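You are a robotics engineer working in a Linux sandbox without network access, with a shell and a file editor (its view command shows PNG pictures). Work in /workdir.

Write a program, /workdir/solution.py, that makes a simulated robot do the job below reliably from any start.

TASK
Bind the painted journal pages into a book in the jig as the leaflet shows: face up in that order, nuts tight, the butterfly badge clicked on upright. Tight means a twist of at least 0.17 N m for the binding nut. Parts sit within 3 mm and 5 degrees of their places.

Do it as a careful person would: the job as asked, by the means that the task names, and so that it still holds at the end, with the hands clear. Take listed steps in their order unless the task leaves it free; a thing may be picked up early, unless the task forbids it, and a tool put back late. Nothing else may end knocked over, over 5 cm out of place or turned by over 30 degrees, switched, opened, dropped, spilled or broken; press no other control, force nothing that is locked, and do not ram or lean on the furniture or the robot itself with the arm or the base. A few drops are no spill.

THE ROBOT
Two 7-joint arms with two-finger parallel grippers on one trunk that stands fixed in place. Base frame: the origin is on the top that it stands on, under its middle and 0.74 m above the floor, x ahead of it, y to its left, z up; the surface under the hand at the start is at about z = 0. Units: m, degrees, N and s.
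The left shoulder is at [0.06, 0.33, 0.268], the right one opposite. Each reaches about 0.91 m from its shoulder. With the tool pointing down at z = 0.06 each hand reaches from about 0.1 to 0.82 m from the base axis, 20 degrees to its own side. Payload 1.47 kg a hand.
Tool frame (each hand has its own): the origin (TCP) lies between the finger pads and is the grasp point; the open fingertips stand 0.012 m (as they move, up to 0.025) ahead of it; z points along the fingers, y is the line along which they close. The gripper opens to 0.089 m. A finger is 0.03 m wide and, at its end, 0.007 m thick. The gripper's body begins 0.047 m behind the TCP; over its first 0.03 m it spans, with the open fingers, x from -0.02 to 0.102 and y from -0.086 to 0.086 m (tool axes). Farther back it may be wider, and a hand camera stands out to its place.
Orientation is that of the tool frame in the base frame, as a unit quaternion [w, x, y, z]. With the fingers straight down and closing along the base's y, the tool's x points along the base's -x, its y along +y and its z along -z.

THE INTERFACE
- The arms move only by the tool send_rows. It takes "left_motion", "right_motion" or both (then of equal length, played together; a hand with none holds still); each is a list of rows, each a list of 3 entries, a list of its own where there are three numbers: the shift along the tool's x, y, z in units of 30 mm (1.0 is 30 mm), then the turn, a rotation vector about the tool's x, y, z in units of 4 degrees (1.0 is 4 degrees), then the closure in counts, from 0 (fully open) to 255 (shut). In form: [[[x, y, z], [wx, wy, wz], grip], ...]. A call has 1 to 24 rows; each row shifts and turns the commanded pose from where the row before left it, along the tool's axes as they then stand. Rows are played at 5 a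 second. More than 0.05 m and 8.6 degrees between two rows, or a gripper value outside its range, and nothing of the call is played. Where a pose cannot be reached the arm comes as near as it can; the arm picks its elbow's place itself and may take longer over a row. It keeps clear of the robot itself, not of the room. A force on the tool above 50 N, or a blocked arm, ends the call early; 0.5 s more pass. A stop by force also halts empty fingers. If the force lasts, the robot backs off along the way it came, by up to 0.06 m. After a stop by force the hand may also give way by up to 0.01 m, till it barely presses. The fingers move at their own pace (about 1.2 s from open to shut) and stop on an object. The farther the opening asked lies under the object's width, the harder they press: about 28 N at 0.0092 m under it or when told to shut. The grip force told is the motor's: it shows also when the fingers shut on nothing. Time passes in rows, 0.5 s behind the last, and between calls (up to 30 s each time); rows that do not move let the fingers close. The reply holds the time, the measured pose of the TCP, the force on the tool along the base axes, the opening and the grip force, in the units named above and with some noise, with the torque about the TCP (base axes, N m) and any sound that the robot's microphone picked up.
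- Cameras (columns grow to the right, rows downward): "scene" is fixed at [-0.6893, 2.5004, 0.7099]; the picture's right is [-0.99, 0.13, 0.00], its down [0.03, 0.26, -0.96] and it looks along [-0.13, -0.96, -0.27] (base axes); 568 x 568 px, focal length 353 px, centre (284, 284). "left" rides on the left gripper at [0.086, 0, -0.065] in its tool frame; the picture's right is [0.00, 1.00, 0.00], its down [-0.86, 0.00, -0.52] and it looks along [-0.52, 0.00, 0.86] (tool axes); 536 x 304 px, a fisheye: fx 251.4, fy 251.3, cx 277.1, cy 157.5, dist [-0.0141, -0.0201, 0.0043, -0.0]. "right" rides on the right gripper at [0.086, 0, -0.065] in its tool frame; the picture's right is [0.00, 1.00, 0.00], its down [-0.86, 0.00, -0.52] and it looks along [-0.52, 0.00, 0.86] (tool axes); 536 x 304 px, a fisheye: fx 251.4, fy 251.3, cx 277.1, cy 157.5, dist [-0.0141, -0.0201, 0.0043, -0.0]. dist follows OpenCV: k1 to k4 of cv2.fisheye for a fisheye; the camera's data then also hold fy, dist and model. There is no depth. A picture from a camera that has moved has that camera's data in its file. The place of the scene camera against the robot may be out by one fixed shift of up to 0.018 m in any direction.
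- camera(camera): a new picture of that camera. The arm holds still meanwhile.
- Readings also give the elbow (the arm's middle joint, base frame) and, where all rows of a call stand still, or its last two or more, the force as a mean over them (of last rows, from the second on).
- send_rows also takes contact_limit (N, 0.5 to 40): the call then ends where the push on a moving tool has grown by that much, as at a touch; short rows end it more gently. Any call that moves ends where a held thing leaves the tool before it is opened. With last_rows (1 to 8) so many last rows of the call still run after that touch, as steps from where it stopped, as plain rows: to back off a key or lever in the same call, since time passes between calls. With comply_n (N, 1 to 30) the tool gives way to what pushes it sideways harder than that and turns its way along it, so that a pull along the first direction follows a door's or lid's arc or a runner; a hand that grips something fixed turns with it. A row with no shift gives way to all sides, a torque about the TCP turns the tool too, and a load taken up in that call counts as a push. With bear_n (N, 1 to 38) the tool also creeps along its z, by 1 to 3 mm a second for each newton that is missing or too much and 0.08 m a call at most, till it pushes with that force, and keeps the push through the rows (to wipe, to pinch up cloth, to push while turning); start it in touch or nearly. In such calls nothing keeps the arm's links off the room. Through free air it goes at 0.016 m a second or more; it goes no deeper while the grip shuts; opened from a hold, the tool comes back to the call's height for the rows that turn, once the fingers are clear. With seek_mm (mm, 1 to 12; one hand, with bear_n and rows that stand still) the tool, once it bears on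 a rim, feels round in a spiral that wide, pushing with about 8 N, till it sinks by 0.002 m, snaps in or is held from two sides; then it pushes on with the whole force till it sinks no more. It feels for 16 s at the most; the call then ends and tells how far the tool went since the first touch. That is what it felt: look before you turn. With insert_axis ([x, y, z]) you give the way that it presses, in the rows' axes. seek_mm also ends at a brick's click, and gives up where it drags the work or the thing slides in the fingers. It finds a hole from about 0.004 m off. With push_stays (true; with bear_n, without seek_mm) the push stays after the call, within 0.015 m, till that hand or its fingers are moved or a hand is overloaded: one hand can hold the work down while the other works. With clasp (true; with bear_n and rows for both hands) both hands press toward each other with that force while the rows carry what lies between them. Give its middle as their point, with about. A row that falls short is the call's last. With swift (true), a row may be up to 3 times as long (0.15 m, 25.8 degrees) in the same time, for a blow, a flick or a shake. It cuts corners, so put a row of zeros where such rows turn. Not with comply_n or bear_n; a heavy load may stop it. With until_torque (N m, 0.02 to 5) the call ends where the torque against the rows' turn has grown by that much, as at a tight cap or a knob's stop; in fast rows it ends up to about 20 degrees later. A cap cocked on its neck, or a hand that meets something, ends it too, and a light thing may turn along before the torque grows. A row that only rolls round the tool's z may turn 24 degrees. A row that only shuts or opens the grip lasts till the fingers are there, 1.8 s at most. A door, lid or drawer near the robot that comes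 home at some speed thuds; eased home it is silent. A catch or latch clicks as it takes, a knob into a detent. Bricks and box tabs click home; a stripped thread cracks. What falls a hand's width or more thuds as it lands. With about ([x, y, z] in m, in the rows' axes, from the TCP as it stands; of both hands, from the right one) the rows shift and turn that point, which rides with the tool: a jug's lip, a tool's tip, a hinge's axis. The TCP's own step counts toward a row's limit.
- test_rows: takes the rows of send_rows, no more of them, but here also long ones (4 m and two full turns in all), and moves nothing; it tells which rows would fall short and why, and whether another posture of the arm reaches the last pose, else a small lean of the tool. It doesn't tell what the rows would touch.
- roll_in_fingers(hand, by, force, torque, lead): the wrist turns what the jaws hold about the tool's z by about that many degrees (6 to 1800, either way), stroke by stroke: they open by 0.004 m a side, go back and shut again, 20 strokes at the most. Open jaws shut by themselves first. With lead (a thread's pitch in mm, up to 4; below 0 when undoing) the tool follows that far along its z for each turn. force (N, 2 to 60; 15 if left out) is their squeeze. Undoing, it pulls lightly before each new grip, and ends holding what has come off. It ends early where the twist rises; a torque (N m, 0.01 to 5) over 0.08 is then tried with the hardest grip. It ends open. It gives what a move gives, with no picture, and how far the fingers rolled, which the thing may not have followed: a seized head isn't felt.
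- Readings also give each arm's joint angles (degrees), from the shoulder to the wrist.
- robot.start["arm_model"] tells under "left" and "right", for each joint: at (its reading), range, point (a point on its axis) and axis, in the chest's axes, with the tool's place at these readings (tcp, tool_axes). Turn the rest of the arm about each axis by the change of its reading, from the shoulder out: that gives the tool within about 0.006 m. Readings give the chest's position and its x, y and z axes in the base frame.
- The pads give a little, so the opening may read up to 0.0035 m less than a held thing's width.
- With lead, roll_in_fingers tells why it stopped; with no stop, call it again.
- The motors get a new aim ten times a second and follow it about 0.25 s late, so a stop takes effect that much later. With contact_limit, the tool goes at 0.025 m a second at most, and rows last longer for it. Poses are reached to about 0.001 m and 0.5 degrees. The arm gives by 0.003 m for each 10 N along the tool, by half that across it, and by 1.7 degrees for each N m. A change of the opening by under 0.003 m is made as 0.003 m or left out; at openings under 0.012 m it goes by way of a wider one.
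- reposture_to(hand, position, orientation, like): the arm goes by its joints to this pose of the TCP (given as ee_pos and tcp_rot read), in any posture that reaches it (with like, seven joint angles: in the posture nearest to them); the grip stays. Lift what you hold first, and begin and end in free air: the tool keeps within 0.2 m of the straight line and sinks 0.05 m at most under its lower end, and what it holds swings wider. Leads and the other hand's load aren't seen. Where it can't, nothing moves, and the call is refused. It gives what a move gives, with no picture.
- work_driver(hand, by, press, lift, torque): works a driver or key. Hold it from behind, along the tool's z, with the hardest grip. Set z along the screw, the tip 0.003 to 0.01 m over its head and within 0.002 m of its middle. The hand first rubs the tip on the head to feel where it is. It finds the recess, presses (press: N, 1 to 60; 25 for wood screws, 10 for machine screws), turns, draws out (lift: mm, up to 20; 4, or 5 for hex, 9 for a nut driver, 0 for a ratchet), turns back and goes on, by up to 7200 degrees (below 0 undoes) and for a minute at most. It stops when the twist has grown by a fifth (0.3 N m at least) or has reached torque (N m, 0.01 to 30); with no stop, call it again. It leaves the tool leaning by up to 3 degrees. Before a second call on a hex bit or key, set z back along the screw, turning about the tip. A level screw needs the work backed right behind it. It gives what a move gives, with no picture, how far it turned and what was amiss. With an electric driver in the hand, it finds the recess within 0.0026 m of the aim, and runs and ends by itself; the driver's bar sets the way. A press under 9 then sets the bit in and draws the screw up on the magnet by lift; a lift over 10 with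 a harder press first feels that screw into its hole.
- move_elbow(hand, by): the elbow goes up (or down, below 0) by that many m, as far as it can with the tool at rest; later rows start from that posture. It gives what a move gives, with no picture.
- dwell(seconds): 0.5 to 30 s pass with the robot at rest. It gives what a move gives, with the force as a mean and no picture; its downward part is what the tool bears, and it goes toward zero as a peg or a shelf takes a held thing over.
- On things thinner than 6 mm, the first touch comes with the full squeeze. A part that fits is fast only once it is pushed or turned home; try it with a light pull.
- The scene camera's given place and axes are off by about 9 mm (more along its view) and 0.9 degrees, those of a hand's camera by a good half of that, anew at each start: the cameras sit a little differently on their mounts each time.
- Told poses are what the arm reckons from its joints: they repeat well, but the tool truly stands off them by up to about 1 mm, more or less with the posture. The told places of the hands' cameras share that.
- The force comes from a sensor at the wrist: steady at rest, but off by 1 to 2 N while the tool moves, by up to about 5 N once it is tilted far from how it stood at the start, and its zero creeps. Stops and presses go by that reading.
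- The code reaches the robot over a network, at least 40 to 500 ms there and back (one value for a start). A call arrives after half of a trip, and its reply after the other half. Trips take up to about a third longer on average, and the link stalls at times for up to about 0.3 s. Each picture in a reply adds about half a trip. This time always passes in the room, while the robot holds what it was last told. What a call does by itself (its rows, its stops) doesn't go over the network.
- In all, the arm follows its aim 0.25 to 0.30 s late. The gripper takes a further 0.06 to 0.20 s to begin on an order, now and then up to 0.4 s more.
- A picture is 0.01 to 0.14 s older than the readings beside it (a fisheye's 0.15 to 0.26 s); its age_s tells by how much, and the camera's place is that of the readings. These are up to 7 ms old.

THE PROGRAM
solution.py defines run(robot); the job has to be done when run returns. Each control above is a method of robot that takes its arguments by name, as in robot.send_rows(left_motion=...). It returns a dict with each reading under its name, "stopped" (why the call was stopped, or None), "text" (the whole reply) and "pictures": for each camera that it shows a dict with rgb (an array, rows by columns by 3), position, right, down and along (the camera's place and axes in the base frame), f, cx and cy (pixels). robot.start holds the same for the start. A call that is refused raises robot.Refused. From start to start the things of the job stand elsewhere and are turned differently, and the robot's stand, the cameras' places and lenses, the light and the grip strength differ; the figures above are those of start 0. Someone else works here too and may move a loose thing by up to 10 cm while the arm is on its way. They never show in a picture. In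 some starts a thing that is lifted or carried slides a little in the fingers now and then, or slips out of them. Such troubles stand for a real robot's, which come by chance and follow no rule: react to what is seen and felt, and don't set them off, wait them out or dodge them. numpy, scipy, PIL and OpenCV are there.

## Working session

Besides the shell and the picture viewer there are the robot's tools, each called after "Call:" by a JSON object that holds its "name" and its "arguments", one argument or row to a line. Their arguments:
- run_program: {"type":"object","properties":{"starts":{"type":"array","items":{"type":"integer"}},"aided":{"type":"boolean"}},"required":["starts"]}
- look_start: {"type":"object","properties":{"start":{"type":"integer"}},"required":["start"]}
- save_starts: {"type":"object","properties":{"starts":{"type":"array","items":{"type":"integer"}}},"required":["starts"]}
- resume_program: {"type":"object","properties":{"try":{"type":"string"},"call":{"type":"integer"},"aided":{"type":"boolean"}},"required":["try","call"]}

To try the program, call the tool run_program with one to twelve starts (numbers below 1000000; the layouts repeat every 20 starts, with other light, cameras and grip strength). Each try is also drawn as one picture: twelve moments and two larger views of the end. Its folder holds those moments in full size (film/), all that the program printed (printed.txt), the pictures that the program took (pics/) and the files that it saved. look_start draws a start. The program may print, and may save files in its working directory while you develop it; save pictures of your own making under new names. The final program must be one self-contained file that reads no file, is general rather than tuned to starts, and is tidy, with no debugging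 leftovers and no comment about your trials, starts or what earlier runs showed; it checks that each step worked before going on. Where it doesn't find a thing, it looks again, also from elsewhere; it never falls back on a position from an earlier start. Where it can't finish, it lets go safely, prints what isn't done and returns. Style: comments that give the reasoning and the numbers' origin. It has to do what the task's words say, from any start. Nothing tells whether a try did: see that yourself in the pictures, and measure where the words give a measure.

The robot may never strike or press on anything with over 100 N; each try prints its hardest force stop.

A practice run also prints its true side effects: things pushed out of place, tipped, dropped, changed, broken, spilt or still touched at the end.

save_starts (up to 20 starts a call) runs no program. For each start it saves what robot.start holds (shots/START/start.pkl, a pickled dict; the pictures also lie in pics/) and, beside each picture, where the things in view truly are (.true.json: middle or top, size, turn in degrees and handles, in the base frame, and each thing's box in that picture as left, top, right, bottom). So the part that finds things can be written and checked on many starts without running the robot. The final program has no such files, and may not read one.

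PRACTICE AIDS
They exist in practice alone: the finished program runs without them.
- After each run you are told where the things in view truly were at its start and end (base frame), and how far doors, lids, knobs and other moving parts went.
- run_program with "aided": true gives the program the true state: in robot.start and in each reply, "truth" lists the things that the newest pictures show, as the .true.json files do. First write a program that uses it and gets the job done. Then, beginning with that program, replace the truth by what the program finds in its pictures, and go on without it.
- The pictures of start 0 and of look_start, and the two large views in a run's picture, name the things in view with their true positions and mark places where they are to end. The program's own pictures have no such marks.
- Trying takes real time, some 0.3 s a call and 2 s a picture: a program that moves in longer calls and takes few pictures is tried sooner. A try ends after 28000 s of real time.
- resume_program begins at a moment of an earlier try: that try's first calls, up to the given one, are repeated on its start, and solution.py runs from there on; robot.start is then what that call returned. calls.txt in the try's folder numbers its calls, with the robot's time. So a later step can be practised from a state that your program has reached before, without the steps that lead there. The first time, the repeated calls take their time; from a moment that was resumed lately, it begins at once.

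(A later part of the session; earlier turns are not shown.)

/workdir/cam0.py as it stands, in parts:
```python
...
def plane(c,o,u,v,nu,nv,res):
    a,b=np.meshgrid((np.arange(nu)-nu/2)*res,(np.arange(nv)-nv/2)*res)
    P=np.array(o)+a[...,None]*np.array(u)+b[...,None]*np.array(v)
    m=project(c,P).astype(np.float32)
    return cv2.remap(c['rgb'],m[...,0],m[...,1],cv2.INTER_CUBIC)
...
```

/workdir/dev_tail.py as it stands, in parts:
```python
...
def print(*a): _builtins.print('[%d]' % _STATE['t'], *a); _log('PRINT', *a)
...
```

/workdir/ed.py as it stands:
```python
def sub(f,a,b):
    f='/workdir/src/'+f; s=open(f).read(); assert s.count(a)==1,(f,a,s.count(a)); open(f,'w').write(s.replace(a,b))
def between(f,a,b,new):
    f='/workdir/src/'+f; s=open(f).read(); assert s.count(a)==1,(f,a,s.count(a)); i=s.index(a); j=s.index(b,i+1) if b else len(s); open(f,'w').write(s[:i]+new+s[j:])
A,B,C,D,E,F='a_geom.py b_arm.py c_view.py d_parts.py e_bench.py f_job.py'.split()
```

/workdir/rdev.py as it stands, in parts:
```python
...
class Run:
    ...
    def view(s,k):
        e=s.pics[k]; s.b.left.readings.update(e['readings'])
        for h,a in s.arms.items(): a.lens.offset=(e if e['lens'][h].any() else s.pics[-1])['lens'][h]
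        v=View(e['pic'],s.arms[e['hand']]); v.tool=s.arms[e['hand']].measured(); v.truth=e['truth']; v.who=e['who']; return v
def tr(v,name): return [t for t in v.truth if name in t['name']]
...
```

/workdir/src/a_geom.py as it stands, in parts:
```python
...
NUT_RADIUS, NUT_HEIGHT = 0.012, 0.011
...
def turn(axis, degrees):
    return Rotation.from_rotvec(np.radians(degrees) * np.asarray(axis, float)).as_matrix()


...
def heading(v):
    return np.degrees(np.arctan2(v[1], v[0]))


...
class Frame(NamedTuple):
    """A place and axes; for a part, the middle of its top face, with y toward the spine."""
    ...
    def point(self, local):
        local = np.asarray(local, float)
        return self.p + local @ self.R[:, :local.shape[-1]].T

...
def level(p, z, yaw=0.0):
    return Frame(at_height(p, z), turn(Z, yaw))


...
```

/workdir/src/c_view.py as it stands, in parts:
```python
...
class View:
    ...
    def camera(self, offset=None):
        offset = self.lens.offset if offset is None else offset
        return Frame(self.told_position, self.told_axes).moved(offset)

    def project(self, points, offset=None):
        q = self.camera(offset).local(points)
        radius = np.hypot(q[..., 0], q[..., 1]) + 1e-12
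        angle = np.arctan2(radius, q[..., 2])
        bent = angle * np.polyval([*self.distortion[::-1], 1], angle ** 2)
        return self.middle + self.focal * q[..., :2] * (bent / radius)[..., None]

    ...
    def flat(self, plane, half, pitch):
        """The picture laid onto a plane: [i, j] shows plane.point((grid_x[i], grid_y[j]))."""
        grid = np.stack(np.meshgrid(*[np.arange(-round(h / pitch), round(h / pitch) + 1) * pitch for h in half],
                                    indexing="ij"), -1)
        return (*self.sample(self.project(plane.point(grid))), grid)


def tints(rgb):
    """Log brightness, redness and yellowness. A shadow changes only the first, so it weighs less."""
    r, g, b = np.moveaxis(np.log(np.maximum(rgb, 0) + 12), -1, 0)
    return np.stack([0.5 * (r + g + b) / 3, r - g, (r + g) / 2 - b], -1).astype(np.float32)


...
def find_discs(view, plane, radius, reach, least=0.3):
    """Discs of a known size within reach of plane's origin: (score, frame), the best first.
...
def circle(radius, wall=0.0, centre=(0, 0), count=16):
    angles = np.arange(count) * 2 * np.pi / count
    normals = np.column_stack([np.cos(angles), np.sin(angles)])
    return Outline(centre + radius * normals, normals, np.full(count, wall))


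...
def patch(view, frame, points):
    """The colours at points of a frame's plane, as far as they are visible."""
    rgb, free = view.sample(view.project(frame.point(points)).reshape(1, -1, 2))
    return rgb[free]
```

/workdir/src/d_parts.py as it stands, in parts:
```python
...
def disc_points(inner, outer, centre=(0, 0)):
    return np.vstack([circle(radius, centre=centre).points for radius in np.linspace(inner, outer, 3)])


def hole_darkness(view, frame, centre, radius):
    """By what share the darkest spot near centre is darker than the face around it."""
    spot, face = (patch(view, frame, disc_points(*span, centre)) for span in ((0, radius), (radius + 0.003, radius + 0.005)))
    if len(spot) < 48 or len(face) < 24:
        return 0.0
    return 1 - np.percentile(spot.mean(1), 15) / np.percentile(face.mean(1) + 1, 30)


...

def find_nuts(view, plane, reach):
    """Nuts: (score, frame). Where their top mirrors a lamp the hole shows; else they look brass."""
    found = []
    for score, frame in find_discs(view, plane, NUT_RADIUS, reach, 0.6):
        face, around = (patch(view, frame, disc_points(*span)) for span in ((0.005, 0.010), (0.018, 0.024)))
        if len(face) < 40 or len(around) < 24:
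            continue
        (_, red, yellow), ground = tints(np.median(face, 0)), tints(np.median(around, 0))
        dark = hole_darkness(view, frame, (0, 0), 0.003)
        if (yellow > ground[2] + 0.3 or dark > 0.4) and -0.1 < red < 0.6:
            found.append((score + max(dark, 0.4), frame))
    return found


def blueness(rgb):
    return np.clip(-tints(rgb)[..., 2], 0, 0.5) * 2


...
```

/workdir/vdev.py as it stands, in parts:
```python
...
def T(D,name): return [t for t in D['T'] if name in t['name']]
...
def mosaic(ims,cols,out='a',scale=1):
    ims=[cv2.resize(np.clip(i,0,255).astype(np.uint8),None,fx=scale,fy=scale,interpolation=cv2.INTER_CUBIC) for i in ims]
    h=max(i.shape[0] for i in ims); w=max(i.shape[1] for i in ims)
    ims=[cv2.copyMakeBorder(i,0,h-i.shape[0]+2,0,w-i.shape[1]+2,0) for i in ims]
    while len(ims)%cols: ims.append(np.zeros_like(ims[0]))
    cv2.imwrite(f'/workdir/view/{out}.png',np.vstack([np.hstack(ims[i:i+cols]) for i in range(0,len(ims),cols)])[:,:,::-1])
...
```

View /workdir/view/a.png

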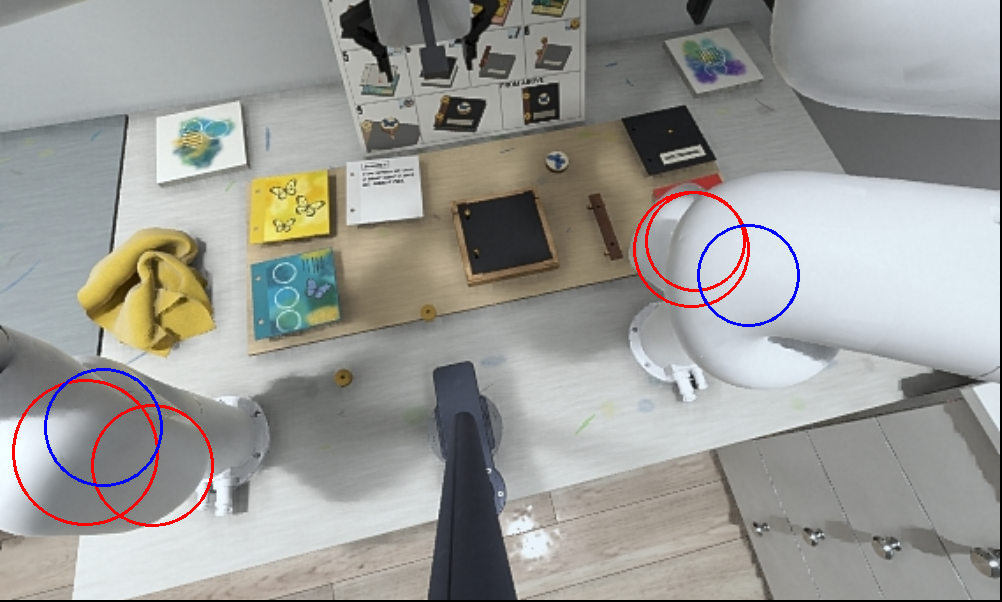

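```bash
cd /workdir; cat > r6.py <<'EOF'
from rdev import *
ims=[]; cases=[]
for s in (1,2,4,6):
    R=Run(26,s)
    c=[]
    for k,p in enumerate(R.pics):
        for t in p['truth']:
            if 'nut' in t['name'] and 15<t['tilt']<165:
                v=R.view(k); d=np.linalg.norm(v.camera().p-t['centre']); px=v.project(np.array(t['centre']))
                if 30<px[0]<506 and 30<px[1]<274 and v.free[int(px[1]),int(px[0])]: c.append((d,k,t,px,v))
    c.sort(key=lambda x:x[0])
    for d,k,t,px,v in c[:(6 if s==2 else 2)]:
        x,y=map(int,px); im=np.clip(v.rgb,0,255).astype(np.uint8)[y-30:y+30,x-30:x+30]; T=tints(v.rgb[y-30:y+30,x-30:x+30])
        yl=np.clip(T[...,2]*170,0,255).astype(np.uint8)
        ims.append(np.vstack([cv2.resize(im,(180,180),interpolation=cv2.INTER_CUBIC),cv2.resize(np.dstack([yl]*3),(180,180))]))
        print(s,k,v.who[:12],'d%.2f'%d,t['centre'],t['tilt'],t['yaw'],'yel max %.2f med %.2f'%(np.percentile(T[...,2],98),np.median(T[...,2])))
mosaic(ims,6)
EOF
python3 r6.py; grep -B6 "left the tool; the" runs/026_start2/log.txt | cut -c1-140 | head -8
```

```text
1 57 check_still_ d0.16 [0.166, 0.392, 0.01] 27 24.0 yel max 0.78 med 0.23
1 56 examine<appr d0.17 [0.166, 0.392, 0.01] 27 24.0 yel max 0.84 med 0.20
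2 83 check_still_ d0.15 [0.294, 0.011, 0.057] 90 154.0 yel max 1.00 med 0.21
2 72 seen_in_book d0.17 [0.294, 0.011, 0.057] 90 154.0 yel max 0.90 med 0.00
2 68 seen_in_book d0.17 [0.294, 0.011, 0.057] 90 154.0 yel max 0.89 med 0.00
2 69 seen_in_book d0.17 [0.294, 0.011, 0.057] 90 154.0 yel max 0.89 med 0.01
2 82 examine<appr d0.17 [0.294, 0.011, 0.057] 90 154.0 yel max 0.84 med -0.01
2 87 examine<appr d0.17 [0.429, -0.02, 0.021] 90 -116.0 yel max 0.87 med 0.22
4 74 examine<appr d0.17 [0.17, 0.291, 0.011] 37 131.0 yel max 0.98 med 0.25
4 33 examine<take d0.24 [0.17, 0.291, 0.011] 37 131.0 yel max 0.92 med 0.03
6 55 examine<appr d0.16 [0.165, 0.216, 0.01] 25 19.0 yel max 0.88 med 0.23
6 56 examine<appr d0.17 [0.165, 0.216, 0.01] 25 19.0 yel max 0.82 med 0.20
 401  740.9 approach<fetch repost r  [0.4262, -0.0202, 0.0718] w 0.0884 F [-0.2, 0.1, -0.4] [34, 16, 6, 126, -3, 39, 132] 
 404  742.2 check_still_there<carry camera right #67
 405  744.1 carry<fetch send_r r  [0.4265, -0.02, 0.0513] w 0.04 F [-0.1, -0.1, -0.6]  
 406  745.8 carry<fetch send_r r {'contact_limit': 5} [0.4263, -0.0197, 0.0355] w 0.04 F [-0.1, -0.1, -0.3]  
 407  747.3 carry<fetch send_r r  [0.4263, -0.0197, 0.0356] w 0.0236 F [-0.3, -0.2, -0.2]  
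 408  749.0 carry<fetch send_r r  [0.4257, -0.0202, 0.1053] w 0.0236 F [-0.2, 0.1, -1.1]  
 409  751.2 carry<fetch send_r r  [0.255, 0.0305, 0.1047] w 0.0 F [0.2, -0.3, -0.5]  ['stopped in row 8 (right hand): the held thing left th
 409  751.2 PRINT   the right hand did not get where it was sent: stopped in row 8 (right hand): the held thing left the tool; the commanded
```

View /workdir/view/a.png

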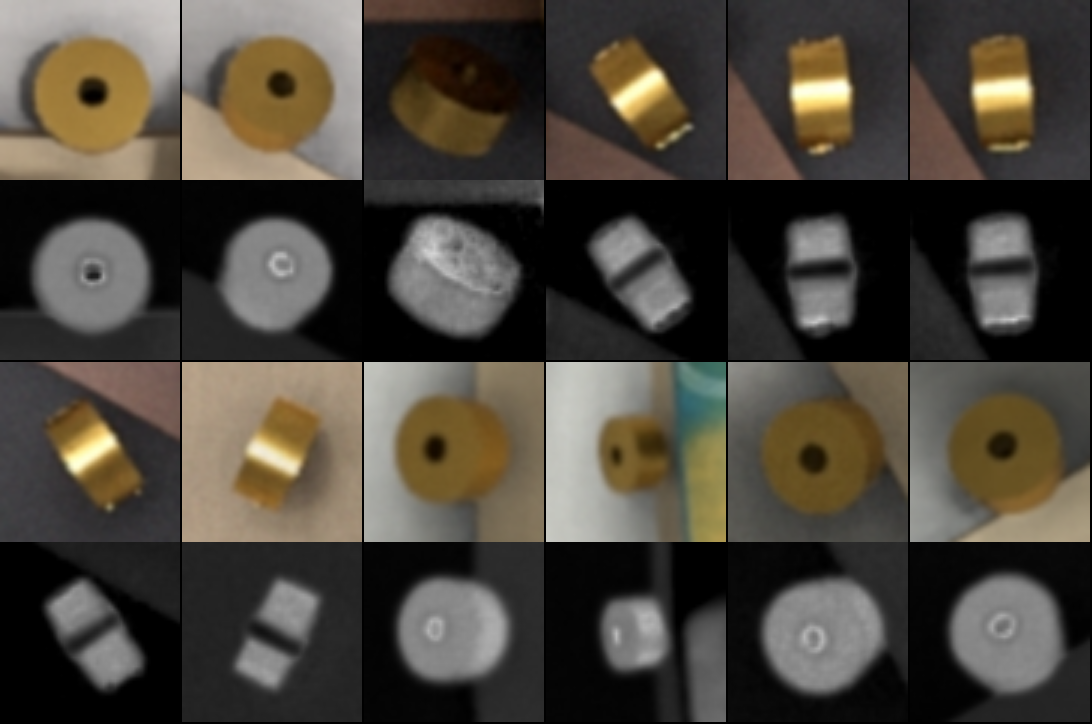

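```bash
cd /workdir; python3 - <<'EOF'
from ed import *
between(D,'def find_nuts','def blueness','''def brass_outlines(view, plane, reach, pitch=0.001):
    """Convex outlines, as points on the plane, of the nut-sized patches that are far yellower than the wood."""
    rgb, free, grid = view.flat(plane, np.asarray(reach) + 0.025, pitch)
    if not free.any():
        return []
    yellow = tints(rgb)[..., 2]
    brass = np.uint8(free & (yellow > max(np.percentile(yellow[free], 75), 0.25) + 0.28))
    gap = round(0.006 / pitch) | 1   # a highlight may cut the patch in two
    brass = cv2.morphologyEx(brass, cv2.MORPH_CLOSE, np.ones((gap, gap), np.uint8))
    hulls = [cv2.convexHull(line)[:, 0] for line in cv2.findContours(brass, cv2.RETR_EXTERNAL, cv2.CHAIN_APPROX_SIMPLE)[0]]
    return [plane.point(grid[hull[:, 1], hull[:, 0]]) for hull in hulls
            if 0.0002 < cv2.contourArea(hull) * pitch ** 2 < 0.001 and np.ptp(hull, axis=0).max() * pitch < 0.04]


def find_nuts(view, plane, reach):
    """Nuts: (score, frame). Where their top mirrors a lamp the hole shows; else they look brass."""
    found = []
    for score, frame in find_discs(view, plane, NUT_RADIUS, reach, 0.6):
        face, around = (patch(view, frame, disc_points(*span)) for span in ((0.005, 0.010), (0.018, 0.024)))
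        if len(face) < 40 or len(around) < 24:
            continue
        (_, red, yellow), ground = tints(np.median(face, 0)), tints(np.median(around, 0))
        dark = hole_darkness(view, frame, (0, 0), 0.003)
        if (yellow > ground[2] + 0.3 or dark > 0.4) and -0.1 < red < 0.6:
            found.append((score + max(dark, 0.4), frame))
    # One that lies aslant or stands on its rim is no disc.
    for outline in brass_outlines(view, Frame(plane.p - NUT_HEIGHT / 2 * Z, plane.R), reach):
        found.append((0.5, level((outline.min(0) + outline.max(0)) / 2, plane.p[2])))
    return found


def nut_pose(views, near):
    """The frame of a nut that lies anyhow, by its silhouettes in two views; None if they do not fit a nut.

    Each tangent of a silhouette gives a plane through the camera that touches the nut. For a given
    axis, that is linear in the nut's middle; so all axes are tried. The frame's y comes out level.
    """
    normals, offsets = [], []
    for view in views:
        outlines = brass_outlines(view, level(near, near[2]), (0.015, 0.015), 0.0005)
        if not outlines:
            return None
        outline, camera = min(outlines, key=lambda points: np.linalg.norm(points.mean(0) - near)), view.camera().p
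        for way in np.pad(circle(1, count=24).normals, ((0, 0), (0, 1))):
            normal = np.cross(np.cross(Z, way), camera - outline[np.argmax(outline @ way)])
            normals.append(normal / np.linalg.norm(normal))
            offsets.append(normals[-1] @ camera)
    normals = np.array(normals)
    turns = np.array([turn(Z, yaw) @ turn(Y, tilt) for tilt in range(0, 91, 5) for yaw in range(0, 360, 5)])
    along = np.abs(normals @ turns[:, :, 2].T)
    wanted = np.array(offsets)[:, None] - NUT_RADIUS * np.sqrt(1 - along ** 2) - NUT_HEIGHT / 2 * along
    # The fourth unknown is by how much the blur widens the silhouettes.
    system = np.column_stack([normals, np.ones(len(normals))])
    middles, misfits = np.linalg.lstsq(system, wanted, rcond=None)[:2]
    best = np.argmin(misfits)
    print('   rms %.4f wid %.4f' % (np.sqrt(misfits[best] / len(normals)), middles[3, best]))
    if np.sqrt(misfits[best] / len(normals)) > 0.0007:
        return None
    return Frame(middles[:3, best] + NUT_HEIGHT / 2 * turns[best][:, 2], turns[best])


''')
EOF
cat > r7.py <<'EOF'
from rdev import *
import collections
for s,pairs in ((1,[(56,57)]),(2,[(82,83),(68,72),(72,83),(59,59),(66,67)]),(4,[(74,33)]),(6,[(55,56)]),(3,[(60,60)]),(0,[(62,63)])):
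    R=Run(26,s)
    for a,b in pairs:
        V=[R.view(a),R.view(b)]; c=V[0].camera().p
        t=min(tr(V[0],'nut'),key=lambda t:np.linalg.norm(np.array(t['centre'])[:2]-c[:2])-t['tilt']/100)
        F=nut_pose(V,np.array(t['centre'])+[.003,-.002,.004])
        print(s,a,b,t['centre'],t['tilt'],'->',None if F is None else (F.point([0,0,-.0055]),round(np.degrees(np.arccos(F.R[2,2]))),round(heading(F.R[:,2]))))
for s in (0,1,2,3,4,6,7,10):
    R=Run(26,s); hit=0; tot=0; false=collections.Counter()
    J=R.b.bench.jig.p
    for k,p in enumerate(R.pics[:72]):
        if not any(w in p['who'] for w in ('survey','examine','seen_in')): continue
        v=R.view(k); N=[np.array(t['centre']) for t in tr(v,'nut')]
        O=[o.mean(0) for o in brass_outlines(v,level(v.camera().p,.015),(.22,.3) if 'survey' in p['who'] else (.12,.12))]
        px=lambda p:v.project(np.array(p))
        for o in O:
            if any(np.linalg.norm(px(o)-px(n))<14 for n in N): hit+=1
            elif (o-J)[0]<.2 and (o-J)[1]<.42: false[tuple(np.round((o-J)[:2]*50)/50)]+=1
    print(s,'hits',hit,'false',{tuple(map(float,k)):v for k,v in false.items()})
EOF
python3 r7.py
```

```text
   rms 0.0002 wid -0.0008
1 56 57 [0.166, 0.392, 0.01] 27 -> (array([0.1663, 0.392 , 0.0124]), 20, -175)
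   rms 0.0004 wid -0.0012
2 82 83 [0.294, 0.011, 0.057] 90 -> (array([0.2939, 0.0112, 0.0578]), 85, 65)
   rms 0.0003 wid -0.0012
2 68 72 [0.294, 0.011, 0.057] 90 -> (array([0.2933, 0.0115, 0.0597]), 80, 65)
   rms 0.0003 wid -0.0009
2 72 83 [0.294, 0.011, 0.057] 90 -> (array([0.2935, 0.0111, 0.0576]), 90, 65)
   rms 0.0000 wid -0.0120
2 59 59 [0.161, 0.113, 0.006] 0 -> (array([0.1634, 0.1173, 0.1787]), 5, 50)
2 66 67 [0.427, -0.02, 0.015] 0 -> None
   rms 0.0005 wid -0.0013
4 74 33 [0.17, 0.291, 0.011] 37 -> (array([0.1693, 0.2917, 0.0135]), 35, 180)
   rms 0.0005 wid 0.0003
6 55 56 [0.165, 0.216, 0.01] 25 -> (array([ 0.1658,  0.2164, -0.0008]), 20, 180)
3 60 60 [0.287, 0.22, 0.015] 0 -> None
0 62 63 [0.219, 0.174, 0.015] 0 -> None
0 hits 15 false {(-0.08, 0.28): 2, (0.02, 0.28): 1, (0.02, -0.38): 1, (-0.02, -0.3): 1}
1 hits 21 false {(-0.08, 0.28): 3, (0.02, 0.3): 1, (-0.08, -0.36): 1, (-0.02, -0.3): 1}
2 hits 20 false {(-0.08, 0.28): 3, (0.02, -0.32): 1, (0.02, -0.36): 1, (-0.02, -0.3): 1, (0.04, 0.06): 1}
3 hits 14 false {(-0.08, 0.28): 1, (-0.08, 0.3): 1, (-0.08, -0.36): 2, (-0.02, -0.3): 1, (-0.08, -0.34): 1, (-0.02, 0.06): 1, (0.02, -0.16): 1}
4 hits 18 false {(0.02, 0.3): 1, (-0.08, 0.28): 2, (-0.08, 0.3): 1, (0.02, 0.28): 1, (0.02, -0.32): 1, (-0.06, -0.38): 1, (0.02, -0.36): 1, (-0.02, -0.3): 1, (-0.04, 0.36): 1}
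6 hits 15 false {(-0.08, 0.3): 3, (0.02, 0.28): 2, (-0.08, 0.28): 2, (-0.08, -0.32): 2, (0.08, 0.3): 1, (0.06, 0.04): 1, (0.04, 0.06): 1, (0.1, -0.32): 1}
7 hits 21 false {(0.02, 0.28): 2, (-0.08, 0.3): 3, (-0.1, 0.28): 1, (-0.08, -0.32): 2, (0.0, -0.36): 1, (-0.02, -0.3): 1, (0.12, 0.32): 1, (-0.02, 0.06): 2, (-0.04, 0.3): 1}
10 hits 11 false {(-0.08, 0.3): 3, (0.02, 0.28): 1, (-0.08, 0.28): 2, (0.02, 0.3): 1, (-0.08, -0.32): 1, (-0.08, -0.36): 1, (-0.04, -0.38): 1, (-0.08, -0.34): 1}
```

```bash
cd /workdir && wc -l src/*.py && cat build.sh ed.py pr.sh lg.sh
```

```text
  273 src/a_geom.py
  241 src/b_arm.py
  241 src/c_view.py
  222 src/d_parts.py
  190 src/e_bench.py
  606 src/f_job.py
 1773 total
cd /workdir; if [ "$1" = dev ]; then cat src/*.py dev_tail.py > solution.py; else cat src/*.py > solution.py; fi; python3 -m py_compile solution.py && wc -l solution.py
def sub(f,a,b):
    f='/workdir/src/'+f; s=open(f).read(); assert s.count(a)==1,(f,a,s.count(a)); open(f,'w').write(s.replace(a,b))
def between(f,a,b,new):
    f='/workdir/src/'+f; s=open(f).read(); assert s.count(a)==1,(f,a,s.count(a)); i=s.index(a); j=s.index(b,i+1) if b else len(s); open(f,'w').write(s[:i]+new+s[j:])
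A,B,C,D,E,F='a_geom.py b_arm.py c_view.py d_parts.py e_bench.py f_job.py'.split()
# usage: pr.sh run  -> trouble lines of each start
for d in runs/$1_start*; do echo "== $d $(grep -c 'PRINT done' $d/log.txt) steps, $(tail -1 $d/log.txt | cut -c1-12)"; grep PRINT $d/log.txt | grep -v "PRINT done" | sed 's/the commanded pose.*//; s/PRINT  *//' | cut -c1-150; done
# usage: lg.sh run start from to  (call numbers) [width]
awk -v a=$3 -v b=$4 '$1>=a && $1<=b' runs/$1_start$2/log.txt | sed -E "s/the commanded pose.*//; s/'head pan[^']*'(, )?//; s/\[\]//; s/  */ /g; s/<[a-z_]+//; s/send_r //; s/'contact_limit'/cl/; s/(\[|, | )(-?)0\./\1\2./g; s/, / /g" | cut -c1-${5:-170}
```

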